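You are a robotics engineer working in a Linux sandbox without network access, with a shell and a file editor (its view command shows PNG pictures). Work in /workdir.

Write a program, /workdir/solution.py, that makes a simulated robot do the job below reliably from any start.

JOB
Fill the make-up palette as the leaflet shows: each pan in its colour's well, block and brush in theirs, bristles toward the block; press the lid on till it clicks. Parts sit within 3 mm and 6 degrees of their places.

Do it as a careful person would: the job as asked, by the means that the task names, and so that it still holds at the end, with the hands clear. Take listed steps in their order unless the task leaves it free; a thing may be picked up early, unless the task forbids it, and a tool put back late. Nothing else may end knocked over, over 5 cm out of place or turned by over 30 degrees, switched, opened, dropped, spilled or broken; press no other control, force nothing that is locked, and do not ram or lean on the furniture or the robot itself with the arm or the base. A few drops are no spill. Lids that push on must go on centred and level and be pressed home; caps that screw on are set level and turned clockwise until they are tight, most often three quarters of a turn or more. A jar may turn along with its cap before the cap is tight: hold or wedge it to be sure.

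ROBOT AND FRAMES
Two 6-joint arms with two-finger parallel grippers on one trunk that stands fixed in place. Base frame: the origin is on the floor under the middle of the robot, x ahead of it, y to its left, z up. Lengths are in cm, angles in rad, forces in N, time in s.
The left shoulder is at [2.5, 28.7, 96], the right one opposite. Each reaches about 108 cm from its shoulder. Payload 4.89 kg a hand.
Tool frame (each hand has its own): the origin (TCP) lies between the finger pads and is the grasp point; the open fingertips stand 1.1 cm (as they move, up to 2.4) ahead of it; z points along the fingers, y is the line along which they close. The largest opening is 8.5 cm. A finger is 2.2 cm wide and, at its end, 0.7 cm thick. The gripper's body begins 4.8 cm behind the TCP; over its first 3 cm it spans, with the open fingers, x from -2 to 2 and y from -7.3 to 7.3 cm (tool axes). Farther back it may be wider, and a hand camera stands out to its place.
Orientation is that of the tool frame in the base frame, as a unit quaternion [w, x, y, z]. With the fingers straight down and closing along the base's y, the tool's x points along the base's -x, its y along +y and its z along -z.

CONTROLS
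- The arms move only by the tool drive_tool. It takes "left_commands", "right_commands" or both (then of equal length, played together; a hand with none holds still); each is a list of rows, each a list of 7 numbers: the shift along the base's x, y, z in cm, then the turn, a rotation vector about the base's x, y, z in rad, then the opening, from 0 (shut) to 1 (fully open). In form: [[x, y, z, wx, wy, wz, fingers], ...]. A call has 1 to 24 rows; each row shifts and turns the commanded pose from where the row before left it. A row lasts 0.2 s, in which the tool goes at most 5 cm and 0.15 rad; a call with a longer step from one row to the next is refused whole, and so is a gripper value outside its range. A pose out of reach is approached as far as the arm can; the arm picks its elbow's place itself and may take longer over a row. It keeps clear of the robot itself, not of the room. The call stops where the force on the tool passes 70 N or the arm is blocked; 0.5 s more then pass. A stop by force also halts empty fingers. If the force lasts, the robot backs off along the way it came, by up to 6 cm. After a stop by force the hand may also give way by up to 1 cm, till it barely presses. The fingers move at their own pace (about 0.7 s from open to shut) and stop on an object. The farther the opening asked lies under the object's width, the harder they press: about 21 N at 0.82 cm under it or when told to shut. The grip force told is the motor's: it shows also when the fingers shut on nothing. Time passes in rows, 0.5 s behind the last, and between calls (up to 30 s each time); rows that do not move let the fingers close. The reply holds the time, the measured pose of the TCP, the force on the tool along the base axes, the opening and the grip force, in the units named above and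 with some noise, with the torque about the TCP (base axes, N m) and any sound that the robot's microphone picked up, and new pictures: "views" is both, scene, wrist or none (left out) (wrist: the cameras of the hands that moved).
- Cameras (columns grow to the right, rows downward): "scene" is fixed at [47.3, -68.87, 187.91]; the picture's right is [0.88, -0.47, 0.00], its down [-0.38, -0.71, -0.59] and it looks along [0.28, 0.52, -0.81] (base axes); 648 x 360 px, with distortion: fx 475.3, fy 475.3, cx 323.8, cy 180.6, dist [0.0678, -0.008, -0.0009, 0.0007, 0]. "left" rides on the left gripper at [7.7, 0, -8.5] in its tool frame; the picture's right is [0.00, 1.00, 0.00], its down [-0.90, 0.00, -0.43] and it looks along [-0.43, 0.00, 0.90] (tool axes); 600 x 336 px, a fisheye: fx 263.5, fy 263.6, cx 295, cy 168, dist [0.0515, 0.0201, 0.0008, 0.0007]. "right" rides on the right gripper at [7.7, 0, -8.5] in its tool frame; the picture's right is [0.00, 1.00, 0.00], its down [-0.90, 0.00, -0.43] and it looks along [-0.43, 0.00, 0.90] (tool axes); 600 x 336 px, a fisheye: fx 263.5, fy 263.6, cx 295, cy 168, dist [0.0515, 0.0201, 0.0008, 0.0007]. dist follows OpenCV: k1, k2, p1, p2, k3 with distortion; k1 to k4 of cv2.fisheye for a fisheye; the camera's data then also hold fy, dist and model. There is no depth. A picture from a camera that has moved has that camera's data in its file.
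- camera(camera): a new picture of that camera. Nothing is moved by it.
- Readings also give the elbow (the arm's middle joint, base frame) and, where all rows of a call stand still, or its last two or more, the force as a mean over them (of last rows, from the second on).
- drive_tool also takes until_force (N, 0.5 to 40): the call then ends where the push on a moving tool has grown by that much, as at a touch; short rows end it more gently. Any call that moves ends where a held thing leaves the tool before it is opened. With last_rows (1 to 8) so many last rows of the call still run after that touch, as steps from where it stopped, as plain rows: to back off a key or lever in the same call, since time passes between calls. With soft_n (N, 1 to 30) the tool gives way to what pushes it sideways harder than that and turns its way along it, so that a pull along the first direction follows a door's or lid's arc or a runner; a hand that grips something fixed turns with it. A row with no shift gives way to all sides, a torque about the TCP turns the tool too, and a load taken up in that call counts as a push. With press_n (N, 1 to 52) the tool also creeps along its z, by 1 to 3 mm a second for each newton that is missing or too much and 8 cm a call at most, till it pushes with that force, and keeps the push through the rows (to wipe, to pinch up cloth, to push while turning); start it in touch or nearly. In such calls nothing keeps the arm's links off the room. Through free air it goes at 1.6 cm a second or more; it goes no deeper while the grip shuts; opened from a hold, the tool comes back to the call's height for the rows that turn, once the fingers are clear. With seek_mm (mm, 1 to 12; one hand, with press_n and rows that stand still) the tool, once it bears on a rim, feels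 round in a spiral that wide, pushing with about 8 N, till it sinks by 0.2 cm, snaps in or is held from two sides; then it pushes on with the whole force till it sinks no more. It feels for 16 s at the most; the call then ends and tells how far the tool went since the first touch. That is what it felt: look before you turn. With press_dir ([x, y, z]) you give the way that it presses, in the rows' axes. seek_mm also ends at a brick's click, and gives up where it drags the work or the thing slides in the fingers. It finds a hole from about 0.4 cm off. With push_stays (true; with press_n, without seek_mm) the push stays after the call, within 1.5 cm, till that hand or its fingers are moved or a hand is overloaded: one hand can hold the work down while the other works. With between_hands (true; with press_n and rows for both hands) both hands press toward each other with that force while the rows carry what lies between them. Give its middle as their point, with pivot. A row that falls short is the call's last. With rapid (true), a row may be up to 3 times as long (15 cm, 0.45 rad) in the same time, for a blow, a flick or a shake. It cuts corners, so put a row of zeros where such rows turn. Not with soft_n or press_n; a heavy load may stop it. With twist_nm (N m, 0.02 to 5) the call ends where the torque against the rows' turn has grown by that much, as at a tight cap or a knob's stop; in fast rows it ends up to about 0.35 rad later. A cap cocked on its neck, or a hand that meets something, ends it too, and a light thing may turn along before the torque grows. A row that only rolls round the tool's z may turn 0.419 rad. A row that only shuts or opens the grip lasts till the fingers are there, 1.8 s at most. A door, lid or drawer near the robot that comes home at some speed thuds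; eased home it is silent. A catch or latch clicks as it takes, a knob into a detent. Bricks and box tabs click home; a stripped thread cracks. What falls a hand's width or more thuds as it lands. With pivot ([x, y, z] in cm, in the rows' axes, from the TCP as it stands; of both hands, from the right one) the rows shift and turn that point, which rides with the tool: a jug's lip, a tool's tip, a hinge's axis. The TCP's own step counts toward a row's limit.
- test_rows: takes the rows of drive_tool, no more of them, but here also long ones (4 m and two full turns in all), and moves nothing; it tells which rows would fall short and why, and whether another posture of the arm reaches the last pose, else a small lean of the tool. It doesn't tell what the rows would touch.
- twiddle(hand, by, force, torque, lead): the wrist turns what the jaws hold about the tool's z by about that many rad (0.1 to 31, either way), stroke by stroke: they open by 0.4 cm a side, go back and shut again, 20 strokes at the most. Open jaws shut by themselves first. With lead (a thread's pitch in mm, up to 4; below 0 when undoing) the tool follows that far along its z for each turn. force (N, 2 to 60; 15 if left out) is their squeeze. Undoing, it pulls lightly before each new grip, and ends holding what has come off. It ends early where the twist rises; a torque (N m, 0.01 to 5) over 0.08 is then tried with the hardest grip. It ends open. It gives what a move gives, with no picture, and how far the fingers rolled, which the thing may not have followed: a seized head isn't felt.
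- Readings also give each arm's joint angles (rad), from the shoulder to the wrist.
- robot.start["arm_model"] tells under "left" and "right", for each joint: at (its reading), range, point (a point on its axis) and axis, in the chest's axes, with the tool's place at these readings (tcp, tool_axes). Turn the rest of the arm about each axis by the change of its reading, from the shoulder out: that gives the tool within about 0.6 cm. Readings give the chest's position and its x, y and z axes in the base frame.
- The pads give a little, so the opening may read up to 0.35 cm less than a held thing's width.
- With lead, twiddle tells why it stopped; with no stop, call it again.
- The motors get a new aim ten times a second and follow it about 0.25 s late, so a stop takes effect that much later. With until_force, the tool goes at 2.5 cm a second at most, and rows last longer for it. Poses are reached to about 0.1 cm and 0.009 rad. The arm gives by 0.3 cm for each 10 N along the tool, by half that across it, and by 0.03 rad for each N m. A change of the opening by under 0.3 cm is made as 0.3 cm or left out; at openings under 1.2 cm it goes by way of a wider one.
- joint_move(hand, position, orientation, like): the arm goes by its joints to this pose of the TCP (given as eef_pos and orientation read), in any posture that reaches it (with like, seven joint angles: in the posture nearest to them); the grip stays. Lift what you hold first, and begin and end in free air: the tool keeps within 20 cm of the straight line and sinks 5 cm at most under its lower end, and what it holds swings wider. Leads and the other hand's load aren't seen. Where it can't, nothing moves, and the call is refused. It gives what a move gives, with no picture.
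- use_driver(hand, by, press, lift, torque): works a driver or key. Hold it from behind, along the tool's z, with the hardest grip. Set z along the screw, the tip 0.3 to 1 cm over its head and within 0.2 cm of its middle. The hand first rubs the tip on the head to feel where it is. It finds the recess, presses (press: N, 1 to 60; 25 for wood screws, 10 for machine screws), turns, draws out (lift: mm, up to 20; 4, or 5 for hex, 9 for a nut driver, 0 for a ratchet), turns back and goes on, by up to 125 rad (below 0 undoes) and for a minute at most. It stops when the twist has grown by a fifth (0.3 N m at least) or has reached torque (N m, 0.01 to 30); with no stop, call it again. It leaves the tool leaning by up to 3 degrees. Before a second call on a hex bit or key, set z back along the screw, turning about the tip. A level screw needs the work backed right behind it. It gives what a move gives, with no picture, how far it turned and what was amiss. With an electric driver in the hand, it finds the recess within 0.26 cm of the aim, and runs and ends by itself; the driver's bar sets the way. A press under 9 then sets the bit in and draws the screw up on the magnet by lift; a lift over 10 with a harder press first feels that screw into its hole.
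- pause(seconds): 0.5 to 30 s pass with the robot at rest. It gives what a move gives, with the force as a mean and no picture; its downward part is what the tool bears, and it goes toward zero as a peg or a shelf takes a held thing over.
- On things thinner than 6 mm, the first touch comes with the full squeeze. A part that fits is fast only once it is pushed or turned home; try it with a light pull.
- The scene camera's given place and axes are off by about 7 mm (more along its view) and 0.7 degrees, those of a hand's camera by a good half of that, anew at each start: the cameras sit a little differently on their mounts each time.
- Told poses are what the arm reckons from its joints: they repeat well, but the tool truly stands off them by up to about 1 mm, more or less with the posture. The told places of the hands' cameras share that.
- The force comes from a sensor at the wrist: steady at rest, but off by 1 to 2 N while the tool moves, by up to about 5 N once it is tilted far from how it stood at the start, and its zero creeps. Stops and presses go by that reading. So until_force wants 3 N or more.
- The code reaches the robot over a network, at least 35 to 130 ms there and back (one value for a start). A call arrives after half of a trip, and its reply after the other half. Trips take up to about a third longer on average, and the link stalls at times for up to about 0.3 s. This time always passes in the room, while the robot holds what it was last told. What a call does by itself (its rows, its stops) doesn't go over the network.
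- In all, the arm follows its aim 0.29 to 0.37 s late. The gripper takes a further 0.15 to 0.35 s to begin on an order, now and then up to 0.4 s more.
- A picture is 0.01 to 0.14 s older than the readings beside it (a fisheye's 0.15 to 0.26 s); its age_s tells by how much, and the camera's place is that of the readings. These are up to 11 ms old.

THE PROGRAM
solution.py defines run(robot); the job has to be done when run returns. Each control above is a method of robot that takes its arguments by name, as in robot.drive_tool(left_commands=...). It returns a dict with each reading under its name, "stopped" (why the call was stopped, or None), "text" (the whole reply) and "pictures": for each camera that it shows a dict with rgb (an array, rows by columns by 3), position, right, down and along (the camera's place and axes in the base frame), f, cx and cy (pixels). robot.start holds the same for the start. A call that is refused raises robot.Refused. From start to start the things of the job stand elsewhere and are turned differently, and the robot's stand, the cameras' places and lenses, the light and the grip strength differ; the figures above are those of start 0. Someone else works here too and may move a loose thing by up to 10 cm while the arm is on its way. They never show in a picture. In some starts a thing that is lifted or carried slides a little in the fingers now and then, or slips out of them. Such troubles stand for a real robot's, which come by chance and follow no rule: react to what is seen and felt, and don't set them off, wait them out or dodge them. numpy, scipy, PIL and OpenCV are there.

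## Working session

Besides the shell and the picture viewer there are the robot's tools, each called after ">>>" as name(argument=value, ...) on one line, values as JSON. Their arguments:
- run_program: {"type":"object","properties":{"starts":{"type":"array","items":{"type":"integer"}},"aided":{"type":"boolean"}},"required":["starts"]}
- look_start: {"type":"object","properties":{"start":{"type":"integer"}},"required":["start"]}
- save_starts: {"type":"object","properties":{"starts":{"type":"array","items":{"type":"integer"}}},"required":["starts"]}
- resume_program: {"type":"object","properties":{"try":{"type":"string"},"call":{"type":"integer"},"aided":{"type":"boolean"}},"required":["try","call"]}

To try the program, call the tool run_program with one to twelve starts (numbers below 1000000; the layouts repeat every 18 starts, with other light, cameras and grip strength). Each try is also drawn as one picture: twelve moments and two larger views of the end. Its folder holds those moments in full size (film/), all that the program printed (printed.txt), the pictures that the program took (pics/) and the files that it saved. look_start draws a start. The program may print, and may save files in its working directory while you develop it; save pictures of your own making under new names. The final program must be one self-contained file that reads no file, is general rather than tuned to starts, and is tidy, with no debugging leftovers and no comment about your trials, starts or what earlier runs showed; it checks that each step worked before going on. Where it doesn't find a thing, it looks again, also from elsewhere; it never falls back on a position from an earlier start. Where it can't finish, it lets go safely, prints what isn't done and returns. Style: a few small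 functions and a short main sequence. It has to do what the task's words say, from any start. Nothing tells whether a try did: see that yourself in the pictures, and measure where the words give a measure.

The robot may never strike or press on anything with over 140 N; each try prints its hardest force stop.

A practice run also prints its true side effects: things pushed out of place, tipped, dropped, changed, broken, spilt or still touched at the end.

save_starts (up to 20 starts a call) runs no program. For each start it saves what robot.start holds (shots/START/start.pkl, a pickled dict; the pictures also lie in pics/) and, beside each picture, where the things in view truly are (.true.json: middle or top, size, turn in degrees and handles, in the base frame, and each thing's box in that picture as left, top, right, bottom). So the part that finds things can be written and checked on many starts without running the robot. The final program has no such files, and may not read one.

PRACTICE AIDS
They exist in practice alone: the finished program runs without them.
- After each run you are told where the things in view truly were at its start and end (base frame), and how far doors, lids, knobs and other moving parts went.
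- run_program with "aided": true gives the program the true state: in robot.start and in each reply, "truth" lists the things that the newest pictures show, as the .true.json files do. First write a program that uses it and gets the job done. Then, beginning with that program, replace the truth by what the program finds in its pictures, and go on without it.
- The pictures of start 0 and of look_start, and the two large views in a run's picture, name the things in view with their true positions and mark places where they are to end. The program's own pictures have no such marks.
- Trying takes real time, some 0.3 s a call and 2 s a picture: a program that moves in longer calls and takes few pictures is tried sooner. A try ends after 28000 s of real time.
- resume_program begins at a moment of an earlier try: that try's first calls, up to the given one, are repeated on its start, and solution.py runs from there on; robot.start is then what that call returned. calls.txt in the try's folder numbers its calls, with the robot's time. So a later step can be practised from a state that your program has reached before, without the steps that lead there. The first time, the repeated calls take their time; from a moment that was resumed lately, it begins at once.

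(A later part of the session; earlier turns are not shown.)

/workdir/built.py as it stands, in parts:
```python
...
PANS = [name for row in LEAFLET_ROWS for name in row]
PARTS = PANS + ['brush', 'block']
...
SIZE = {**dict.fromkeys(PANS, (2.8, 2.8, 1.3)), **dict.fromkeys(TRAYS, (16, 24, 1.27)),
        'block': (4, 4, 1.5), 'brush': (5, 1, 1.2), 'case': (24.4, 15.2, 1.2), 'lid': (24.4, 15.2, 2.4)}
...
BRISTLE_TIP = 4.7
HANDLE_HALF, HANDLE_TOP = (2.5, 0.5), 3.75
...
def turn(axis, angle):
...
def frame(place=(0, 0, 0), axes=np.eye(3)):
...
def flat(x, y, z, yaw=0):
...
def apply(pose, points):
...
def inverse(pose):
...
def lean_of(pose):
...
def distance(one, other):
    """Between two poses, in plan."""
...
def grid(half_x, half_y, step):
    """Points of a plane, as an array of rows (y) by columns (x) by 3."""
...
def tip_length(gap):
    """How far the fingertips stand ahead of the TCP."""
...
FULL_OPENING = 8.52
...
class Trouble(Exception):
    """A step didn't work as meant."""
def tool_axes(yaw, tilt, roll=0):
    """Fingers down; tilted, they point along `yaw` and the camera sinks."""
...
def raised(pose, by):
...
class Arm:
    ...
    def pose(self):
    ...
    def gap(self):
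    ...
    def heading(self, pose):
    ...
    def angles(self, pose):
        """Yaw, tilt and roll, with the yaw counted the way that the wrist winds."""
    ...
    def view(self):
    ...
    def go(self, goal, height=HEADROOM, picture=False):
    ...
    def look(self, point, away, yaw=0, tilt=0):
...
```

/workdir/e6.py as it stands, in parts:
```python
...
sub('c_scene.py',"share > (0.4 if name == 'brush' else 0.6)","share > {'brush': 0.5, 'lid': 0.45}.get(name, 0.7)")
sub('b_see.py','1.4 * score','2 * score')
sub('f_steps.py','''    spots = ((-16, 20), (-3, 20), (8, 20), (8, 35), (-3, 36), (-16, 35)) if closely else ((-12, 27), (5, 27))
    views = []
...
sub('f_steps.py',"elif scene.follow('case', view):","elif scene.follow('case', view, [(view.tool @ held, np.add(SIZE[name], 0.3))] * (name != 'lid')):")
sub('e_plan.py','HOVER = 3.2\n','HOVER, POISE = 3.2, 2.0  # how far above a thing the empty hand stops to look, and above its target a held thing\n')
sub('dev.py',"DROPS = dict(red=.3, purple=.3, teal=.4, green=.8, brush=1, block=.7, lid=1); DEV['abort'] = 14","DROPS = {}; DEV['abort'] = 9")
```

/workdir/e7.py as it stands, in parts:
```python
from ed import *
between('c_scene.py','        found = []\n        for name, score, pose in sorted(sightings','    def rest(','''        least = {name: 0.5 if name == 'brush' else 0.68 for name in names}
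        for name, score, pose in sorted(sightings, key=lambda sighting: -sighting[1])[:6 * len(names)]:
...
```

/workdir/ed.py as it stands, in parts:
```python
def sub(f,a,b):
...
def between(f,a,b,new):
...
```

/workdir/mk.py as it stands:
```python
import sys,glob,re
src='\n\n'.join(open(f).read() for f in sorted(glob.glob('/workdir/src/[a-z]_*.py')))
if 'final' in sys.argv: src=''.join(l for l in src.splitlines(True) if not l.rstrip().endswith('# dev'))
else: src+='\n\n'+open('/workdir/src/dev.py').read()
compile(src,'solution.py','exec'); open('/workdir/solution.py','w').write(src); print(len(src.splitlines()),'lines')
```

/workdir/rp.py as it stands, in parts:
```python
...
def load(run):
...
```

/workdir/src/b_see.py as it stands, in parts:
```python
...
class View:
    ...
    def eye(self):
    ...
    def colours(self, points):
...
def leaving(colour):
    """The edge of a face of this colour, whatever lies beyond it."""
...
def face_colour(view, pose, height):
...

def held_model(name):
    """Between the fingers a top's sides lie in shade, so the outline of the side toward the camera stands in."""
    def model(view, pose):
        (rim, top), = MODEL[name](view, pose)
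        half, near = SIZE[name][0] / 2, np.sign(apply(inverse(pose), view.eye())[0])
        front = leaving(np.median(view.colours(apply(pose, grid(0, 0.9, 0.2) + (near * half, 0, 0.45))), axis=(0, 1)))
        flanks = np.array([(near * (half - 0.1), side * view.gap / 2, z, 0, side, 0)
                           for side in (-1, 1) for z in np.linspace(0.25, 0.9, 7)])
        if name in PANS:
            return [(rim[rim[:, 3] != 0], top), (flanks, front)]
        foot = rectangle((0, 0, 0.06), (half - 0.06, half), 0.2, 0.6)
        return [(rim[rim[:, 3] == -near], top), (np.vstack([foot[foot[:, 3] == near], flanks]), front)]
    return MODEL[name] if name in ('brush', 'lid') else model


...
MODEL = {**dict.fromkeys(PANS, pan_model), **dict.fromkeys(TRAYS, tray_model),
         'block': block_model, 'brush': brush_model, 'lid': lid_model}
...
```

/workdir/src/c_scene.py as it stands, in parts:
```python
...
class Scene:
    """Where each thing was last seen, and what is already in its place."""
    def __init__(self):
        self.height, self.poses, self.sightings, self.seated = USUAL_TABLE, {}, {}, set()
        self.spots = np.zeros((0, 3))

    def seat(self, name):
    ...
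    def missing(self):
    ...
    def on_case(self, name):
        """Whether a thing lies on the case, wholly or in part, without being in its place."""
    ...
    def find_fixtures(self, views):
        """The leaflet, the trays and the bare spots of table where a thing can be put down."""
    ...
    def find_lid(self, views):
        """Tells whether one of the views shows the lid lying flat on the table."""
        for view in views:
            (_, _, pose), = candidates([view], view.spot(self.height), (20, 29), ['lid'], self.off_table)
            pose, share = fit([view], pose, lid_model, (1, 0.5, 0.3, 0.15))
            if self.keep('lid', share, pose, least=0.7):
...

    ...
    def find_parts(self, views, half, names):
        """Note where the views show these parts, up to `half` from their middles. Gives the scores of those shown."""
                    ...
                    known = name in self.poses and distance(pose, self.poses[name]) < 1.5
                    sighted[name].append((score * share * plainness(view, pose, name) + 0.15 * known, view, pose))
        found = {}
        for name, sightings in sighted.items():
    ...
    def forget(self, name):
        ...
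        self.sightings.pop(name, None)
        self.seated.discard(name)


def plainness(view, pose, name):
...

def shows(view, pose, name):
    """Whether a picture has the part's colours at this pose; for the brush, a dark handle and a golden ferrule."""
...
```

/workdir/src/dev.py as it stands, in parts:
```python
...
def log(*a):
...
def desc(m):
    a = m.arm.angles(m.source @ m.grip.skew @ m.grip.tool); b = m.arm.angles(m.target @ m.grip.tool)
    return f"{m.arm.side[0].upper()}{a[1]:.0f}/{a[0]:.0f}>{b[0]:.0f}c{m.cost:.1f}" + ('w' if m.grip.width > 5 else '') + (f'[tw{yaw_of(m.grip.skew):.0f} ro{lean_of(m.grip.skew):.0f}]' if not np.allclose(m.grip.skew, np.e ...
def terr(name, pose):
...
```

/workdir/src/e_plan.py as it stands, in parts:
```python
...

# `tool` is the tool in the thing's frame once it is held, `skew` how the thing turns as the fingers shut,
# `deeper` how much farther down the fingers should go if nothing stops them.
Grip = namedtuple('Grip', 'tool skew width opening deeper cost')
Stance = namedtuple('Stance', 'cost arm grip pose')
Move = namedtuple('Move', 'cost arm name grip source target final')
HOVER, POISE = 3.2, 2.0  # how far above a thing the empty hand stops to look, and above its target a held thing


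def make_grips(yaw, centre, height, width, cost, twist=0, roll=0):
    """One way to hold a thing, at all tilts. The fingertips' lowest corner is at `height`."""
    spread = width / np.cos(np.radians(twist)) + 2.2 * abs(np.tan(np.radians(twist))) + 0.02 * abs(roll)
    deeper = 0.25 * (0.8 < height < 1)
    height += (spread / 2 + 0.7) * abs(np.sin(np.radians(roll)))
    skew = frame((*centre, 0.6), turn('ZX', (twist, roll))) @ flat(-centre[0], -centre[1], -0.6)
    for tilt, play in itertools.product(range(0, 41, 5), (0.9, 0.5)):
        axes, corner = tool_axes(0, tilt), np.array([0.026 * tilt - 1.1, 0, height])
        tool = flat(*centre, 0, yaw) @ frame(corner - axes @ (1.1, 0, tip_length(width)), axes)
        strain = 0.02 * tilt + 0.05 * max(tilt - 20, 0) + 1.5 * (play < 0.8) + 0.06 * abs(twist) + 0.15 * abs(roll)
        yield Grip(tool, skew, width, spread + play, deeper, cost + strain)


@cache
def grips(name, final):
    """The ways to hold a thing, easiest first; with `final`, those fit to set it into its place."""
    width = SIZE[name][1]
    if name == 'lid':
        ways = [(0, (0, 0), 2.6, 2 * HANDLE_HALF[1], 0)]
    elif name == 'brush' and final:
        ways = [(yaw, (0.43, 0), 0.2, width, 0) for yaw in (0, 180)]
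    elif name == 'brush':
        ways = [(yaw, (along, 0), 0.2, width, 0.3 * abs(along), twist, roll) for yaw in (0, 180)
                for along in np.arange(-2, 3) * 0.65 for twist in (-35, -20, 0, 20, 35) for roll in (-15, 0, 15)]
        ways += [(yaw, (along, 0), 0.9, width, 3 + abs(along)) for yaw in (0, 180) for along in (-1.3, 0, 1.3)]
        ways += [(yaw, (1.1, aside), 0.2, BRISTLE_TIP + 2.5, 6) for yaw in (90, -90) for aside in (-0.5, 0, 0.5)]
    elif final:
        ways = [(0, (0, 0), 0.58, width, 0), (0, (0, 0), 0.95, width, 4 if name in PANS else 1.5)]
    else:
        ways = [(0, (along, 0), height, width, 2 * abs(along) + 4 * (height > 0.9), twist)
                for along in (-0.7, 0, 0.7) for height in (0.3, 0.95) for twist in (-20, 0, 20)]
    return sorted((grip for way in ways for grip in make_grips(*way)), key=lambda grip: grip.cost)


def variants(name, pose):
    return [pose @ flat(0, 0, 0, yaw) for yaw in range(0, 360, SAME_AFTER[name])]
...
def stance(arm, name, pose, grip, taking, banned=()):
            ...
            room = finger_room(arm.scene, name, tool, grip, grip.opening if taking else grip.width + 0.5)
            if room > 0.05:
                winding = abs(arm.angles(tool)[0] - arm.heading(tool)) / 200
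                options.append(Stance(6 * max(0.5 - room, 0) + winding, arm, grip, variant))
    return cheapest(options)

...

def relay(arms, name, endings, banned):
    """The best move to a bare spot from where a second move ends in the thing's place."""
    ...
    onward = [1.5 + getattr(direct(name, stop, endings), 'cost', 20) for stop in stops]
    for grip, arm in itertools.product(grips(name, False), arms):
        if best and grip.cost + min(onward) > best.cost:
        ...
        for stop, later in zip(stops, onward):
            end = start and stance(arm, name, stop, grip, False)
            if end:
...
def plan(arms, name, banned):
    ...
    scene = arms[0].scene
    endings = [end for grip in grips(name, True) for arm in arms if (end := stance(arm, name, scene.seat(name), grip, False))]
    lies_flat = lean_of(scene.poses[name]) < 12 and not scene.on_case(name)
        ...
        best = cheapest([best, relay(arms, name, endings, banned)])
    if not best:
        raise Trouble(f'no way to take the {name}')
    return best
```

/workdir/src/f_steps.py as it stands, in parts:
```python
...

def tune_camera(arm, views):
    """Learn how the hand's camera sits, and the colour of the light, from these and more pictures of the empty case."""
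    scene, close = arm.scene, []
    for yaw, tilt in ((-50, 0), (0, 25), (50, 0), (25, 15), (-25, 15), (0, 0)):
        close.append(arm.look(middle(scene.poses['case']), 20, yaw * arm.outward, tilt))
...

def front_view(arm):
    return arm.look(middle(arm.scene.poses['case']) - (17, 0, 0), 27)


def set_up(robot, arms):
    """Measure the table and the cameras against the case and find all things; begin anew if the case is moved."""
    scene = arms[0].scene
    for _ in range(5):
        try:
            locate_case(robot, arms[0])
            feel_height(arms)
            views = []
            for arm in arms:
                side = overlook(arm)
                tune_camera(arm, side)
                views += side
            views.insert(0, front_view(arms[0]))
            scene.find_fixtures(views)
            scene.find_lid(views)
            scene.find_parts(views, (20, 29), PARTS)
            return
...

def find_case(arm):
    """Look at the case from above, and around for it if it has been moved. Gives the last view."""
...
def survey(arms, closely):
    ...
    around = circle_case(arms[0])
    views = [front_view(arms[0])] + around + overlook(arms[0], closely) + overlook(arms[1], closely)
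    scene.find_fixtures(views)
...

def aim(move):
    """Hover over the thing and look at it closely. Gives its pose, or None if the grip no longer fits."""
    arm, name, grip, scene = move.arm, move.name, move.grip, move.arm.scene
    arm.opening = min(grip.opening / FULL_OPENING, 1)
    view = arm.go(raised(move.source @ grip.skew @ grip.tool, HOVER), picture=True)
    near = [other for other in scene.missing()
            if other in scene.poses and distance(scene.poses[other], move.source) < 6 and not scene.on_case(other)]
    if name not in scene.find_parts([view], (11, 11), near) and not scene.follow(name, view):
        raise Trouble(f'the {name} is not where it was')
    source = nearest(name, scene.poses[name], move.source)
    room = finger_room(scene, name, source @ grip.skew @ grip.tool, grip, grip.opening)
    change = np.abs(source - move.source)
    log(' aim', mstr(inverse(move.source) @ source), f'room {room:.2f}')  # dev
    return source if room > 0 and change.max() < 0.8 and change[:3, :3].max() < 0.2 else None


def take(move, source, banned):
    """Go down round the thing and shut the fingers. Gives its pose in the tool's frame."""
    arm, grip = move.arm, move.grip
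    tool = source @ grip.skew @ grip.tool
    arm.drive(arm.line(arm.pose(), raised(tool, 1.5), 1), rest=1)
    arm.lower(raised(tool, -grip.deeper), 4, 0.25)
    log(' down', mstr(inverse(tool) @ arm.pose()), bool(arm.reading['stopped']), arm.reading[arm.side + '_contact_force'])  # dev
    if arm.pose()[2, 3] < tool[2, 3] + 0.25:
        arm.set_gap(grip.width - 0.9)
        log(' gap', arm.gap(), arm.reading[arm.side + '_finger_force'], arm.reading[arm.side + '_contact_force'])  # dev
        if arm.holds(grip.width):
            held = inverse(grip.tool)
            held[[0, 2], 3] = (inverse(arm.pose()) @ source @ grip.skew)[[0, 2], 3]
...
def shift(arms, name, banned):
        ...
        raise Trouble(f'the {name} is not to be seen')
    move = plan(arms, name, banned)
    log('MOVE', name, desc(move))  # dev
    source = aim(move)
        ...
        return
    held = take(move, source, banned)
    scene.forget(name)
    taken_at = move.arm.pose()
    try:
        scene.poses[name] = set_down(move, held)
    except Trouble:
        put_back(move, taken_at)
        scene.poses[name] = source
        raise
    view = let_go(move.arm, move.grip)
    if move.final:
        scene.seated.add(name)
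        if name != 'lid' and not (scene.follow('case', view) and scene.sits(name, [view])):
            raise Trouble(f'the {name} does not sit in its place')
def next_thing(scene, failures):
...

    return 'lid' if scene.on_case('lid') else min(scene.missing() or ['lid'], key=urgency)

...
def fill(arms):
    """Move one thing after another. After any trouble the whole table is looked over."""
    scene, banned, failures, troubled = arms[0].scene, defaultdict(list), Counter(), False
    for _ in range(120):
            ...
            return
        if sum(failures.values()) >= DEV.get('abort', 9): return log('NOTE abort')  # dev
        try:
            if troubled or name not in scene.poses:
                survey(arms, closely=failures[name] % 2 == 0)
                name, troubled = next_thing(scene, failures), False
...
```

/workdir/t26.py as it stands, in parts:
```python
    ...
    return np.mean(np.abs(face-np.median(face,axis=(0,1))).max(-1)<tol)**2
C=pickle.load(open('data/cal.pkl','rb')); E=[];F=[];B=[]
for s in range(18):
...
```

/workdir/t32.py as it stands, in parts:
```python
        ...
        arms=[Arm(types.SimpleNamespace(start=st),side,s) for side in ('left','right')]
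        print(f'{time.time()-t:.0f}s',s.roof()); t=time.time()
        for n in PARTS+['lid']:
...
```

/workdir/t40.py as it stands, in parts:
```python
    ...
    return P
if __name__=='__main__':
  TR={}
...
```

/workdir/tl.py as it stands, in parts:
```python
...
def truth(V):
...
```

```bash
cd /workdir; cp -r src src_017; cat > e8.py <<'E'
from ed import *
# ---- seeing
sub('b_see.py','''def held_model(name):
    """Between the fingers a top's sides lie in shade, so the outline of the side toward the camera stands in."""
    def model(view, pose):
        (rim, top), = MODEL[name](view, pose)
        half, near = SIZE[name][0] / 2, np.sign(apply(inverse(pose), view.eye())[0])
        front = leaving(np.median(view.colours(apply(pose, grid(0, 0.9, 0.2) + (near * half, 0, 0.45))), axis=(0, 1)))
        flanks = np.array([(near * (half - 0.1), side * view.gap / 2, z, 0, side, 0)
                           for side in (-1, 1) for z in np.linspace(0.25, 0.9, 7)])
        if name in PANS:
''','''def held_model(name):
    """Between the fingers a top's sides lie in shade, so the outline of the side toward the camera stands in."""
    def model(view, pose):
        (rim, top), = MODEL[name](view, pose)
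        half, near = SIZE[name][0] / 2, np.sign(apply(inverse(pose), view.eye())[0])
        flanks = np.array([(near * (half - 0.1), side * view.gap / 2, z, 0, side, 0)
                           for side in (-1, 1) for z in np.linspace(0.25, 0.9, 7)])
        if name == 'brush':
            return [(rim if view.gap > 2 else np.vstack([rim[(rim[:, 0] * near > 2.1) | (rim[:, 3] != 0)], flanks]), top)]
        front = leaving(np.median(view.colours(apply(pose, grid(0, 0.9, 0.2) + (near * half, 0, 0.45))), axis=(0, 1)))
        if name in PANS:
''')
sub('b_see.py',"return MODEL[name] if name in ('brush', 'lid') else model","return lid_model if name == 'lid' else model")
sub('c_scene.py','''                    sighted[name].append((score * share * plainness(view, pose, name) + 0.15 * known, view, pose))
''','''                    score *= share * plainness(view, pose, name) * (0.3 if wooden(view, pose, name) else 1)
                    sighted[name].append((score + 0.15 * known, view, pose))
''')
sub('c_scene.py','''def shows(view''','''def wooden(view, pose, name):
    """Whether what looks like the beige pan or the block is bare table, which is a little greener."""
    red, green, blue = face_colour(view, pose, SIZE[name][2])
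    return name in ('beige', 'block') and green ** 2 > 1.16 * red * blue


def shows(view''')
sub('c_scene.py','''        self.spots = np.zeros((0, 3))
''','''        self.spots, self.toppled = np.zeros((0, 3)), set()
''')
sub('c_scene.py','''        self.seated.discard(name)
''','''        self.seated.discard(name)
        self.toppled.discard(name)
''')
# ---- planning
between('e_plan.py','# `tool` is the tool','def variants(','''# `tool` is the tool in the thing's frame once it is held, `skew` how the thing turns as the fingers shut,
# `deeper` how much farther down the fingers should go if nothing stops them, `tip` how it is turned to be put down.
Grip = namedtuple('Grip', 'tool skew width opening deeper cost tip', defaults=[np.eye(4)])
Stance = namedtuple('Stance', 'cost arm grip pose')
Move = namedtuple('Move', 'cost arm name grip source target final')
HOVER, POISE = 3.2, 2.0  # how far above a thing the empty hand stops to look, and above its target a held thing
BRUSH_LENGTH = BRISTLE_TIP + SIZE['brush'][0] / 2


def make_grips(yaw, centre, height, width, cost, twist=0, roll=0, tilts=range(0, 41, 5)):
    """One way to hold a thing, at all tilts. The fingertips' lowest corner is at `height`."""
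    spread = width / np.cos(np.radians(twist)) + 2.2 * abs(np.tan(np.radians(twist))) + 0.02 * abs(roll)
    deeper = 0.25 * (0.8 < height < 1)
    height += (spread / 2 + 0.7) * abs(np.sin(np.radians(roll)))
    skew = frame((*centre, 0.6), turn('ZX', (twist, roll))) @ flat(-centre[0], -centre[1], -0.6)
    for tilt, play in itertools.product(tilts, (1.3, 0.9, 0.5)):
        axes, corner = tool_axes(0, tilt), np.array([0.026 * tilt - 1.1, 0, height])
        tool = flat(*centre, 0, yaw) @ frame(corner - axes @ (1.1, 0, tip_length(width)), axes)
        strain = 0.02 * tilt + 0.05 * max(tilt - 20, 0) + 0.06 * abs(twist) + 0.45 * abs(roll)
        yield Grip(tool, skew, width, spread + play, deeper, cost + strain + {1.3: 0, 0.9: 0.3, 0.5: 1.8}[play])


@cache
def grips(name, purpose):
    """The ways to hold a thing, easiest first: to 'seat' it, to 'shift' it, or to 'roll' it off its side."""
    width = SIZE[name][1]
    if purpose == 'roll':
        return [grip._replace(tip=frame((0, 0, 0.74), turn('x', -68 * side)) @ flat(0, 0, -0.5)) for side in (1, -1)
                for grip in make_grips(90 * side, (1.1, -0.73 * side), 0.17, BRUSH_LENGTH, 0, tilts=[10])]
    if name == 'lid':
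        ways = [(0, (0, 0), 2.6, 2 * HANDLE_HALF[1], 0)]
    elif name == 'brush' and purpose == 'seat':
        ways = [(yaw, (0.43, 0), 0.2, width, 0) for yaw in (0, 180)]
    elif name == 'brush':
        ways = [(yaw, (along, 0), 0.2, width, 0.3 * abs(along), twist, roll) for yaw in (0, 180)
                for along in np.arange(-2, 3) * 0.65 for twist in (-35, -20, 0, 20, 35) for roll in (-15, 0, 15)]
        ways += [(yaw, (along, 0), 0.9, width, 3 + abs(along)) for yaw in (0, 180) for along in (-1.3, 0, 1.3)]
        ways += [(90 * side, (1.1, aside * side), 0.2, BRUSH_LENGTH, 2.5 + 2 * abs(aside))
                 for side in (1, -1) for aside in (-0.5, 0, 0.35, 0.7)]
    elif purpose == 'seat':
        ways = [(0, (0, 0), 0.58, width, 0), (0, (0, 0), 0.95, width, 4 if name in PANS else 1.5)]
    else:
        ways = [(0, (along, 0), height, width, 2 * abs(along) + 4 * (height > 0.9), twist)
                for along in (-0.7, 0, 0.7) for height in (0.3, 0.95) for twist in (-20, 0, 20)]
    return sorted((grip for way in ways for grip in make_grips(*way)), key=lambda grip: grip.cost)


''')
sub('e_plan.py','''            if room > 0.05:
                winding = abs(arm.angles(tool)[0] - arm.heading(tool)) / 200
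                options.append(Stance(6 * max(0.5 - room, 0) + winding, arm, grip, variant))
''','''            if room > -0.15:
                winding = abs(arm.angles(tool)[0] - arm.heading(tool)) / 200
                options.append(Stance(np.interp(room, (-0.15, 0.05, 0.5), (12, 2.7, 0)) + winding, arm, grip, variant))
''')
sub('e_plan.py','def relay(arms, name, endings, banned):',"def relay(arms, name, endings, banned, purpose='shift'):")
sub('e_plan.py','grips(name, False)','grips(name, purpose)')
sub('e_plan.py','stance(arm, name, stop, grip, False)','stance(arm, name, stop @ grip.tip, grip, False)')
between('e_plan.py','    endings = [end for grip','    if not best:\n        raise','''    endings = [end for grip in grips(name, 'seat') for arm in arms
               if (end := stance(arm, name, scene.seat(name), grip, False))]
    best, easiest = None, min((end.cost + end.grip.cost for end in endings), default=0)
    if lean_of(scene.poses[name]) < 12 and not scene.on_case(name):
        if name in scene.toppled:
            best = relay(arms, name, endings, banned, 'roll')
        else:
            best = direct(name, scene.poses[name], endings, banned)
    if not best or best.final and best.cost > easiest + 2 and name != 'lid':
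        best = cheapest([best, relay(arms, name, endings, banned)])
''')
# ---- steps
between('f_steps.py','def aim(move):','def take(','''def aim(move):
    """Hover over the thing and look at it closely, else from above. Gives its pose, or None if the grip no longer fits."""
    arm, name, grip, scene = move.arm, move.name, move.grip, move.arm.scene
    near = [other for other in scene.missing()
            if other in scene.poses and distance(scene.poses[other], move.source) < 6 and not scene.on_case(other)]

    def hover():
        arm.opening = min(grip.opening / FULL_OPENING, 1)
        return arm.go(raised(move.source @ grip.skew @ grip.tool, HOVER), picture=True)

    def seen(view):
        return name in scene.find_parts([view], (11, 11), near) or scene.follow(name, view)

    def room(source):
        return finger_room(scene, name, source @ grip.skew @ grip.tool, grip, grip.opening)

    if not seen(hover()):
        if not seen(arm.look(middle(move.source), 20)):
            raise Trouble(f'the {name} is not where it was')
        hover()
    source = nearest(name, scene.poses[name], move.source)
    change = np.abs(source - move.source)
    log(' aim', mstr(inverse(move.source) @ source), f'room {room(source):.2f}')  # dev
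    fits = room(source) > min(room(move.source) - 0.1, 0.05)
    return source if fits and change.max() < 0.8 and change[:3, :3].max() < 0.2 else None


''')
between('f_steps.py','    held = take(move, source, banned)','    view = let_go(move.arm, move.grip)','''    held = take(move, source, banned)
    taken_at, on_side = move.arm.pose(), name == 'brush' and 1.12 < move.arm.gap() < 1.3
    scene.forget(name)
    if on_side:
        scene.toppled.add(name)
        move = move._replace(target=source, final=False) if move.final else move
    try:
        scene.poses[name] = set_down(move, held) @ inverse(move.grip.tip)
    except Trouble:
        put_back(move, taken_at)
        scene.poses[name] = source
        raise
''')
between('f_steps.py','def set_up(','def find_case','''def set_up(robot, arms):
    """Measure the table and the cameras against the case; begin anew if the case is moved meanwhile."""
    for _ in range(5):
        try:
            locate_case(robot, arms[0])
            feel_height(arms)
            for arm in arms:
                tune_camera(arm)
            return
        except Trouble as trouble:
            print(f'Once more: {trouble}.')
            log('TROUBLE', trouble)  # dev
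    raise Trouble('the table could not be measured')


''')
sub('f_steps.py','''def front_view(arm):
    return arm.look(middle(arm.scene.poses['case']) - (17, 0, 0), 27)


''','')
sub('f_steps.py','views = [front_view(arms[0])] + around +',"views = [arms[0].look(middle(scene.poses['case']) - (17, 0, 0), 27)] + around\n    views +=")
sub('f_steps.py','''def tune_camera(arm, views):
    """Learn how the hand's camera sits, and the colour of the light, from these and more pictures of the empty case."""
    scene, close = arm.scene, []
''','''def tune_camera(arm):
    """Learn how the hand's camera sits, and the colour of the light, from far and near pictures of the empty case."""
    scene, views, close = arm.scene, overlook(arm), []
''')
sub('f_steps.py','''                for view in views:
                    view.white = arm.white
''','')
sub('f_steps.py','defaultdict(list), Counter(), False','defaultdict(list), Counter(), True')
sub('f_steps.py','survey(arms, closely=failures[name] % 2 == 0)','survey(arms, closely=bool(scene.sightings) and failures[name] % 2 == 0)')
sub('f_steps.py','''    return 'lid' if scene.on_case('lid') else''','''    if DEV.get('only'): return next((n for n in DEV['only'] if n not in scene.seated), 'done')  # dev
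    return 'lid' if scene.on_case('lid') else''')
sub('f_steps.py','''        if sum(failures.values()) >= DEV''','''        if name == 'done': return  # dev
        if sum(failures.values()) >= DEV''')
sub('f_steps.py','''    move = plan(arms, name, banned)
''','''    if name == 'brush' and not scene.on_case(name) and scene.poses[name][0, 3] < 75 and DEV.pop('topple', 0): scene.toppled.add(name)  # dev
    move = plan(arms, name, banned)
''')
sub('dev.py',"+ ('' if m.final else ' relay')","+ ('' if m.final else ' relay' if np.allclose(m.grip.tip, np.eye(4)) else f' ROLL{b[1]:.0f}')")
E
python3 e8.py; cat > t9.py <<'E'
from tl import *
import time,types
DEV['quiet']=True
C=pickle.load(open('data/cal.pkl','rb'))
def mkscene(s):
    V=data(s); T=truth(V); c=C[s]; sc=Scene(); sc.poses['case']=c['case']
    S=[mkc(V[k],c) for k in ('sL0','sL1','sR0','sR1')]
    sc.find_fixtures(S); sc.find_lid(S)
    return V,T,sc,S
if __name__=='__main__':
  for s in map(int,sys.argv[1:] or range(18)):
    V,T,sc,S=mkscene(s)
    for n in PARTS: sc.poses[n]=tpose(T,n)
    if s==4: sc.poses['brown']=frame((77.75,-11.55,75.05),turn('y',-31)@turn('z',-2))
    arms=[Arm(types.SimpleNamespace(start=V['start']),side,sc) for side in ('left','right')]
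    txt=''; t=time.time()
    for n in PARTS+['lid']:
        one=f' {n[:3]}:'; worst=0
        if n=='brush':
            p=sc.poses[n]; sc.poses[n]=bare_poses(arms,n)[s%12]; sc.toppled.add(n); txt+=' ['+desc(plan(arms,n,[]))+']'; sc.toppled.clear(); sc.poses[n]=p
        for k in range(3):
            try: m=plan(arms,n,[])
            except Trouble as e: one+='FAIL'; worst=99; break
            one+=desc(m).replace(' relay',','); worst=max(worst,m.cost)
            sc.poses[n]=m.target
            if m.final: break
        if worst>3.5 or n=='brush': txt+=one
        sc.seated.add(n)
    print(s,txt,f'{time.time()-t:.0f}s',flush=True)
E
(python3 t9.py 0 1 2 3 4 5 6 7 8 > tmp/a.txt 2>&1 &) ; python3 t9.py 9 10 11 12 13 14 15 16 17; sleep 20; cat tmp/a.txt
```

```text
9  whi:R0/-88>57c4.0[tw-20 ro0],L15/-33>-3c0.6 blu:L15/-95>-3c3.9 [R10/-3>-33c3.4w ROLL-58] bru:R30/84>-3c1.6 10s
10  [L10/26>56c4.0w ROLL-58] bru:L20/-10>-124c3.9,R20/56>-4c1.1 6s
11  [R10/60>60c3.1w ROLL-58] bru:L30/-2>-120c9.1w,L20/-30>0c1.0 6s
12  [R10/88>58c3.2w ROLL-58] bru:R20/5>-62c6.7w,R20/28>-2c1.1 6s
13  [R10/120>30c3.5w ROLL-58] bru:R20/84>0c1.4 5s
14  whi:R0/89>59c3.9[tw-20 ro0],L10/-31>-1c0.5 [R10/149>-31c4.7w ROLL-58] bru:R30/84>-1c1.6 6s
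15  ora:R0/77>33c3.8,L0/-57>3c0.5 [L10/3>-117c3.2w ROLL-58] bru:R0/-113>33c3.5,R20/33>3c1.1 8s
16  [L10/36>-54c3.1w ROLL-58] bru:R20/84>6c1.4 4s
17  [R10/-116>-26c4.0w ROLL-58] bru:R30/84>4c1.6 3s
0  yel:L25/-13>-1c4.1 [R10/89>89c3.5w ROLL-58] bru:R30/84>-1c1.6 6s
1  [R10/121>31c3.5w ROLL-58] bru:R20/84>1c1.4 6s
2  [L10/-31>-121c2.9w ROLL-58] bru:R5/50>149c3.3,L20/-31>-1c0.8 blo:L30/11>-1c3.8 8s
3  yel:L30/19>-3c4.3 [R10/-3>-33c4.0w ROLL-58] bru:R15/-5>27c6.3w,L20/-63>-3c1.2 blo:L10/-0>-3c4.1 15s
4  bro:L51/-3>-28c4.2,L0/-28>2c0.3 [L10/-148>62c3.7w ROLL-58] bru:L0/-6>-148c3.2,R20/32>2c1.1 14s
5  [L10/-116>-116c4.2w ROLL-58] bru:L40/-53>-26c5.9[tw20 ro0],L20/-26>4c1.0 4s
6  [R10/-91>29c3.4w ROLL-58] bru:R34/88>119c13.1[tw-20 ro15],L20/-61>-1c1.1 8s
7  [R10/-60>30c3.2w ROLL-58] bru:R20/86>0c1.4 5s
8  [L10/-30>60c4.0w ROLL-58] bru:R30/84>0c1.6 3s
```

```bash
cd /workdir; sed -i "s/^DROPS = {}.*/DROPS = {}; DEV.update(abort=5, only=['green', 'brush'], topple=1)/" src/dev.py; python3 mk.py
```

```text
1544 lines
```

>>> run_program(starts=[56,57,59,60,65,66], aided=true)

```text
start 56: the program ran to its end; ended at 246 s after 87 calls; force stops 0; side effects: none; picture: runs/018_start56/film.png
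truly, at the start (base frame, cm): palette case middle [88.0, 10.4, 75.0], turned 89.0 degrees; white pan middle [86.0, -18.5, 75.0], turned 9.0 degrees; beige pan middle [80.8, 46.8, 74.6], turned -88.0 degrees; brown pan middle [81.5, -18.7, 75.0], turned -88.0 degrees; black pan middle [86.9, 39.8, 75.0], turned -103.0 degrees; yellow pan middle [75.3, 39.8, 75.0], turned -87.0 degrees; orange pan middle [76.7, -24.1, 74.6], turned -91.0 degrees; red pan middle [88.7, 26.4, 74.6], turned 24.0 degrees; pink pan middle [81.1, -9.2, 75.0], turned -100.0 degrees; green pan middle [99.8, -14.2, 74.6], turned -121.0 degrees; teal pan middle [77.3, 34.4, 75.0], turned -57.0 degrees; blue pan middle [70.7, 46.2, 74.6], turned 53.0 degrees; purple pan middle [75.3, -9.2, 75.0], turned -91.0 degrees; blending block middle [100.4, 37.7, 74.8], turned 101.0 degrees; lip brush middle [92.4, -8.8, 75.0], turned -40.0 degrees; palette lid middle [69.5, 13.8, 75.9], turned -87.0 degrees
truly, at the end (base frame, cm): palette case middle [88.0, 10.5, 75.0], turned 89.0 degrees; white pan middle [86.0, -18.5, 75.0], turned 9.0 degrees; beige pan middle [80.8, 46.8, 74.6], turned -88.0 degrees; brown pan middle [81.5, -18.7, 75.0], turned -88.0 degrees; black pan middle [86.9, 39.8, 75.0], turned -103.0 degrees; yellow pan middle [75.3, 39.8, 75.0], turned -87.0 degrees; orange pan middle [76.7, -24.1, 74.6], turned -91.0 degrees; red pan middle [88.7, 26.4, 74.6], turned 24.0 degrees; pink pan middle [81.1, -9.2, 75.0], turned -100.0 degrees; green pan middle [92.3, 1.0, 75.4], turned 179.0 degrees; teal pan middle [77.3, 34.4, 75.0], turned -57.0 degrees; blue pan middle [70.7, 46.2, 74.6], turned 53.0 degrees; purple pan middle [75.3, -9.2, 75.0], turned -91.0 degrees; blending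 block middle [100.4, 37.7, 74.8], turned 101.0 degrees; lip brush middle [90.6, 19.0, 75.8], turned -91.0 degrees; palette lid middle [69.5, 13.8, 75.9], turned -87.0 degrees
Not in place: black, brown, beige, white, pink, red, orange, yellow, purple, blue, teal, block, lid

start 57: the program ran to its end; ended at 279 s after 101 calls; force stops 0; side effects: none; picture: runs/018_start57/film.png
truly, at the start (base frame, cm): palette case middle [88.6, 13.0, 75.0], turned -93.0 degrees; white pan middle [74.7, -14.0, 75.0], turned -77.0 degrees; beige pan middle [81.7, 49.1, 74.6], turned -172.0 degrees; brown pan middle [84.8, -23.4, 74.6], turned 154.0 degrees; black pan middle [84.8, 39.4, 75.0], turned -136.0 degrees; yellow pan middle [73.6, 41.5, 75.0], turned 19.0 degrees; orange pan middle [78.9, -25.8, 74.6], turned 45.0 degrees; red pan middle [86.9, 33.2, 75.0], turned -81.0 degrees; pink pan middle [81.1, -9.2, 75.0], turned -100.0 degrees; green pan middle [96.8, -3.7, 74.6], turned -150.0 degrees; teal pan middle [81.1, 33.2, 75.0], turned -89.0 degrees; blue pan middle [75.3, 33.2, 75.0], turned -78.0 degrees; purple pan middle [75.3, -9.2, 75.0], turned -91.0 degrees; blending block middle [92.3, 31.1, 75.1], turned 90.0 degrees; lip brush middle [97.5, -12.1, 74.6], turned 175.0 degrees; palette lid middle [68.4, 13.5, 75.9], turned -83.0 degrees
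truly, at the end (base frame, cm): palette case middle [88.6, 13.2, 75.0], turned -93.0 degrees; white pan middle [74.7, -14.0, 75.0], turned -77.0 degrees; beige pan middle [81.7, 49.1, 74.6], turned -172.0 degrees; brown pan middle [84.8, -23.4, 74.6], turned 154.0 degrees; black pan middle [84.8, 39.4, 75.0], turned -136.0 degrees; yellow pan middle [73.6, 41.5, 75.0], turned 19.0 degrees; orange pan middle [78.9, -25.8, 74.6], turned 45.0 degrees; red pan middle [86.9, 33.2, 75.0], turned -81.0 degrees; pink pan middle [81.1, -9.2, 75.0], turned -100.0 degrees; green pan middle [84.7, 22.8, 75.4], turned -93.0 degrees; teal pan middle [81.1, 33.2, 75.0], turned -89.0 degrees; blue pan middle [75.3, 33.2, 75.0], turned -78.0 degrees; purple pan middle [75.3, -9.2, 75.0], turned -91.0 degrees; blending block middle [92.3, 31.1, 75.1], turned 90.0 degrees; lip brush middle [86.0, 4.7, 75.8], turned 87.0 degrees; palette lid middle [68.4, 13.5, 75.9], turned -83.0 degrees
Not in place: black, brown, beige, white, pink, red, orange, yellow, purple, blue, teal, block, lid

start 59: the program ran to its end; ended at 259 s after 90 calls; force stops 0; side effects: none; picture: runs/018_start59/film.png
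truly, at the start (base frame, cm): palette case middle [93.2, 14.0, 75.0], turned -86.0 degrees; white pan middle [85.5, -15.3, 75.0], turned -71.0 degrees; beige pan middle [86.3, 41.6, 75.0], turned 32.0 degrees; brown pan middle [80.5, -25.7, 74.6], turned 165.0 degrees; black pan middle [91.2, 39.9, 75.0], turned -103.0 degrees; yellow pan middle [76.3, 48.9, 74.6], turned -178.0 degrees; orange pan middle [80.3, -16.7, 75.0], turned -160.0 degrees; red pan middle [91.2, 33.3, 75.0], turned -81.0 degrees; pink pan middle [86.1, -9.2, 75.0], turned -100.0 degrees; green pan middle [91.9, -9.2, 75.0], turned -79.0 degrees; teal pan middle [86.1, 32.7, 75.0], turned -30.0 degrees; blue pan middle [79.6, 33.3, 75.0], turned -78.0 degrees; purple pan middle [80.3, -9.2, 75.0], turned -91.0 degrees; blending block middle [106.9, 37.1, 74.8], turned 167.0 degrees; lip brush middle [98.0, -8.7, 75.0], turned -163.0 degrees; palette lid middle [73.8, 12.9, 75.9], turned -94.0 degrees
truly, at the end (base frame, cm): palette case middle [93.2, 14.0, 75.0], turned -86.0 degrees; white pan middle [86.2, -15.2, 75.0], turned -70.0 degrees; beige pan middle [86.3, 41.6, 75.0], turned 32.0 degrees; brown pan middle [80.5, -25.7, 74.6], turned 165.0 degrees; black pan middle [91.2, 39.9, 75.0], turned -103.0 degrees; yellow pan middle [76.3, 48.9, 74.6], turned -178.0 degrees; orange pan middle [81.1, -16.7, 75.0], turned -160.0 degrees; red pan middle [91.2, 33.3, 75.0], turned -81.0 degrees; pink pan middle [86.8, -9.1, 75.0], turned -99.0 degrees; green pan middle [88.1, 23.1, 75.4], turned -86.0 degrees; teal pan middle [86.1, 32.7, 75.0], turned -30.0 degrees; blue pan middle [79.6, 33.3, 75.0], turned -78.0 degrees; purple pan middle [81.0, -9.2, 75.0], turned -90.0 degrees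; blending block middle [106.9, 37.1, 74.8], turned 167.0 degrees; lip brush middle [91.6, 5.3, 75.8], turned 94.0 degrees; palette lid middle [73.8, 12.9, 75.9], turned -94.0 degrees
Not in place: black, brown, beige, white, pink, red, orange, yellow, purple, blue, teal, block, lid

start 60: the program ran to its end; ended at 261 s after 88 calls; force stops 0; side effects: none; picture: runs/018_start60/film.png
truly, at the start (base frame, cm): palette case middle [86.8, 5.8, 75.0], turned -91.0 degrees; white pan middle [75.3, -20.8, 75.0], turned -77.0 degrees; beige pan middle [74.0, 34.0, 75.0], turned -38.0 degrees; brown pan middle [78.0, -27.4, 74.6], turned -106.0 degrees; black pan middle [86.9, 34.8, 75.0], turned -103.0 degrees; yellow pan middle [71.6, 41.9, 74.6], turned 33.0 degrees; orange pan middle [82.7, -21.9, 75.0], turned 124.0 degrees; red pan middle [86.9, 28.2, 75.0], turned -81.0 degrees; pink pan middle [81.1, -14.2, 75.0], turned -100.0 degrees; green pan middle [97.1, -13.3, 74.6], turned 88.0 degrees; teal pan middle [81.1, 28.2, 75.0], turned -89.0 degrees; blue pan middle [75.3, 28.2, 75.0], turned -78.0 degrees; purple pan middle [75.3, -14.2, 75.0], turned -91.0 degrees; blending block middle [98.9, 33.0, 74.8], turned 63.0 degrees; lip brush middle [104.6, -19.1, 74.6], turned -172.0 degrees; palette lid middle [69.3, 9.4, 75.9], turned -88.0 degrees
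truly, at the end (base frame, cm): palette case middle [86.8, 5.9, 75.0], turned -92.0 degrees; white pan middle [75.3, -20.8, 75.0], turned -77.0 degrees; beige pan middle [74.0, 34.0, 75.0], turned -38.0 degrees; brown pan middle [78.0, -27.4, 74.6], turned -106.0 degrees; black pan middle [86.9, 34.8, 75.0], turned -103.0 degrees; yellow pan middle [71.6, 41.9, 74.6], turned 33.0 degrees; orange pan middle [82.7, -21.9, 75.0], turned 124.0 degrees; red pan middle [86.9, 28.2, 75.0], turned -81.0 degrees; pink pan middle [81.1, -14.2, 75.0], turned -100.0 degrees; green pan middle [82.7, 15.4, 75.4], turned 88.0 degrees; teal pan middle [81.1, 28.2, 75.0], turned -89.0 degrees; blue pan middle [75.3, 28.2, 75.0], turned -78.0 degrees; purple pan middle [75.3, -14.2, 75.0], turned -91.0 degrees; blending block middle [98.9, 33.0, 74.8], turned 63.0 degrees; lip brush middle [84.3, -2.7, 75.8], turned 88.0 degrees; palette lid middle [69.3, 9.4, 75.9], turned -88.0 degrees
Not in place: black, brown, beige, white, pink, red, orange, yellow, purple, blue, teal, block, lid

start 65: the program ran to its end; ended at 273 s after 94 calls; force stops 0; side effects: none; picture: runs/018_start65/film.png
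truly, at the start (base frame, cm): palette case middle [88.2, 24.6, 75.0], turned -89.0 degrees; white pan middle [78.0, -8.2, 75.0], turned -149.0 degrees; beige pan middle [79.1, 58.5, 74.6], turned 41.0 degrees; brown pan middle [74.6, -15.5, 74.6], turned -76.0 degrees; black pan middle [85.7, 50.0, 75.0], turned -102.0 degrees; yellow pan middle [74.1, 49.9, 75.0], turned -86.0 degrees; orange pan middle [86.5, -13.8, 74.6], turned 168.0 degrees; red pan middle [85.8, 43.4, 75.0], turned -81.0 degrees; pink pan middle [81.1, 0.8, 75.0], turned -100.0 degrees; green pan middle [91.6, -2.1, 75.0], turned 6.0 degrees; teal pan middle [79.7, 44.3, 75.0], turned -6.0 degrees; blue pan middle [72.4, 45.2, 75.0], turned -74.0 degrees; purple pan middle [75.3, 0.8, 75.0], turned -91.0 degrees; blending block middle [101.8, 48.1, 74.8], turned 77.0 degrees; lip brush middle [96.3, -0.5, 74.6], turned -2.0 degrees; palette lid middle [70.5, 19.8, 75.9], turned -91.0 degrees
truly, at the end (base frame, cm): palette case middle [88.2, 24.6, 75.0], turned -89.0 degrees; white pan middle [78.0, -8.2, 75.0], turned -149.0 degrees; beige pan middle [79.1, 58.5, 74.6], turned 41.0 degrees; brown pan middle [74.6, -15.5, 74.6], turned -76.0 degrees; black pan middle [85.7, 50.0, 75.0], turned -102.0 degrees; yellow pan middle [74.1, 49.9, 75.0], turned -86.0 degrees; orange pan middle [86.5, -13.8, 74.6], turned 168.0 degrees; red pan middle [85.8, 43.4, 75.0], turned -81.0 degrees; pink pan middle [81.1, 0.8, 75.0], turned -100.0 degrees; green pan middle [83.8, 33.9, 75.4], turned 1.0 degrees; teal pan middle [79.7, 44.3, 75.0], turned -6.0 degrees; blue pan middle [72.4, 45.2, 75.0], turned -74.0 degrees; purple pan middle [75.3, 0.8, 75.0], turned -91.0 degrees; blending block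 middle [101.8, 48.1, 74.8], turned 77.0 degrees; lip brush middle [86.1, 16.0, 75.8], turned 90.0 degrees; palette lid middle [70.5, 19.8, 75.9], turned -91.0 degrees
Not in place: black, brown, beige, white, pink, red, orange, yellow, purple, blue, teal, block, lid

start 66: the program ran to its end; ended at 290 s after 101 calls; force stops 0; side effects: none; picture: runs/018_start66/film.png
truly, at the start (base frame, cm): palette case middle [86.8, 13.7, 75.0], turned -92.0 degrees; white pan middle [75.3, -15.8, 75.0], turned -77.0 degrees; beige pan middle [81.0, 37.8, 75.0], turned -100.0 degrees; brown pan middle [85.8, -25.2, 74.6], turned -70.0 degrees; black pan middle [85.6, 41.4, 75.0], turned -168.0 degrees; yellow pan middle [81.1, 49.9, 74.6], turned 109.0 degrees; orange pan middle [82.1, -17.2, 75.0], turned 97.0 degrees; red pan middle [86.9, 33.2, 75.0], turned -81.0 degrees; pink pan middle [81.1, -9.2, 75.0], turned -100.0 degrees; green pan middle [88.6, -13.3, 75.0], turned 106.0 degrees; teal pan middle [81.1, 33.2, 75.0], turned -89.0 degrees; blue pan middle [74.2, 31.9, 75.0], turned 5.0 degrees; purple pan middle [75.3, -9.2, 75.0], turned -91.0 degrees; blending block middle [91.8, 36.5, 75.1], turned -84.0 degrees; lip brush middle [96.6, -8.3, 74.6], turned 5.0 degrees; palette lid middle [68.8, 14.0, 75.9], turned -89.0 degrees
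truly, at the end (base frame, cm): palette case middle [87.6, 9.0, 75.0], turned -92.0 degrees; white pan middle [75.2, -15.9, 75.0], turned -77.0 degrees; beige pan middle [81.0, 37.8, 75.0], turned -100.0 degrees; brown pan middle [85.8, -25.2, 74.6], turned -70.0 degrees; black pan middle [85.6, 41.4, 75.0], turned -168.0 degrees; yellow pan middle [81.1, 49.9, 74.6], turned 109.0 degrees; orange pan middle [82.0, -17.3, 75.0], turned 96.0 degrees; red pan middle [86.9, 33.2, 75.0], turned -81.0 degrees; pink pan middle [81.1, -9.3, 75.0], turned -100.0 degrees; green pan middle [83.6, 18.5, 75.4], turned 88.0 degrees; teal pan middle [81.1, 33.2, 75.0], turned -89.0 degrees; blue pan middle [74.2, 31.9, 75.0], turned 5.0 degrees; purple pan middle [75.3, -9.3, 75.0], turned -91.0 degrees; blending block middle [91.8, 36.5, 75.1], turned -84.0 degrees; lip brush middle [84.9, 0.5, 75.8], turned 88.0 degrees; palette lid middle [68.8, 14.0, 75.9], turned -89.0 degrees
Once more: the left camera could not be tuned.
Not in place: black, brown, beige, white, pink, red, orange, yellow, purple, blue, teal, block, lid
```

```bash
cd /workdir; python3 lg.py '018*' | cut -c1-330
```

```text
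== runs/018_start56/log.txt
 [survey] sits* beige 0.59 0.60 26.9 sits* block 0.72 0.88 5.8
29 77s green R25/58>-1c1.1 g2.8 i0.34 i0.06
40 132s brush R5/50>149c3.2 relay g0.99 i-0.01
49 153s brush L10/-121>-121c3.4w ROLL-58 g7.2 i-0.18
59 180s brush L20/-31>-1c0.8 g1.2 i0.03
68 200s brush L10/-121>-121c3.4w ROLL-58 g7.2 i-0.01
77 221s brush L20/-31>-1c0.8 g0.99 i0.09
end 86 243s
== runs/018_start57/log.txt
 [survey]
28 74s green R20/30>27c2.2 relay g2.79 i0.03
37 122s green L0/-63>-3c0.2 g2.79 i0.45 i0.06
49 152s brush R15/-5>58c5.6w relay g7.2 i0.03
59 177s brush R10/58>-2c3.3w ROLL-58 g7.2 i-0.14
68 197s brush L20/-92>-2c1.3 -brush g1.2 i-0.02
78 220s brush R10/-3>-2c3.2w ROLL-58 g7.2 i0.08
88 244s brush L20/-92>-2c1.3 g1.01 i0.84 i0.06
end 100 275s
== runs/018_start59/log.txt
 [survey]
28 76s green L35/11>4c1.7 -pink -brush i0.04
38 130s brush L40/-53>-26c6.0[tw20 ro0] relay -brush g0.99 h1.00/-0.3 i-0.06
47 150s brush R10/64>-26c3.6w ROLL-58 g7.2 i-0.06
57 176s brush L20/-116>4c1.5 g1.2 i0.02
67 199s brush R10/-27>-26c3.6w ROLL-58 g7.2 i0.13
77 224s brush L20/-116>4c1.5 g0.99 i0.84 i0.06
end 89 256s
== runs/018_start60/log.txt
 [survey]
28 80s green R20/-2>-2c0.6 g2.8 i0.06
37 130s brush R34/88>28c13.0[tw-20 ro15] relay g1.08 i0.08
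46 153s brush L10/-62>28c3.3w ROLL-58 g7.2 i-0.06
56 180s brush L20/-62>-2c1.2 -brush brush:0.95/-0.04,0.28 g1.2 i0.03
65 200s brush R10/29>-2c3.2w ROLL-58 -brush g7.2 i-0.07
75 225s brush L20/-92>-2c1.3 i0.82 i0.02
end 87 257s
== runs/018_start65/log.txt
 [survey]
28 75s green L20/7>1c0.6 -green -brush green:0.34/0.15,-0.01
32 118s green L-0/5>1c0.1 i0.49 i0.08
43 146s brush L30/-3>-30c9.0w relay -brush g7.2 i-0.01
54 173s brush R10/150>120c4.0w ROLL-58 g7.2 i-0.26
65 202s brush L20/30>0c1.2 -brush g1.2 i0.08
75 226s brush L10/120>60c3.7w ROLL-58 -brush g7.2 h0.80/0.27 i0.36
84 248s brush L20/-30>0c1.0 g1.01 i0.07
end 93 270s
== runs/018_start66/log.txt
 !left camera could not be tuned [survey]
42 116s green R25/16>-2c1.0 g2.8 i0.05
51 165s brush R25/5>-62c7.0w relay g7.2 i0.09
60 188s brush R10/118>-2c3.6w ROLL-58 g7.2 i-0.15
71 216s brush L20/-92>-2c1.3 g1.2 i0.02
81 239s brush L10/-2>58c3.2w ROLL-58 -brush g7.2 i0.41
90 262s brush L20/-32>-2c1.0
91 267s brush L20/-32>-2c1.0 i0.06
end 100 286s
```

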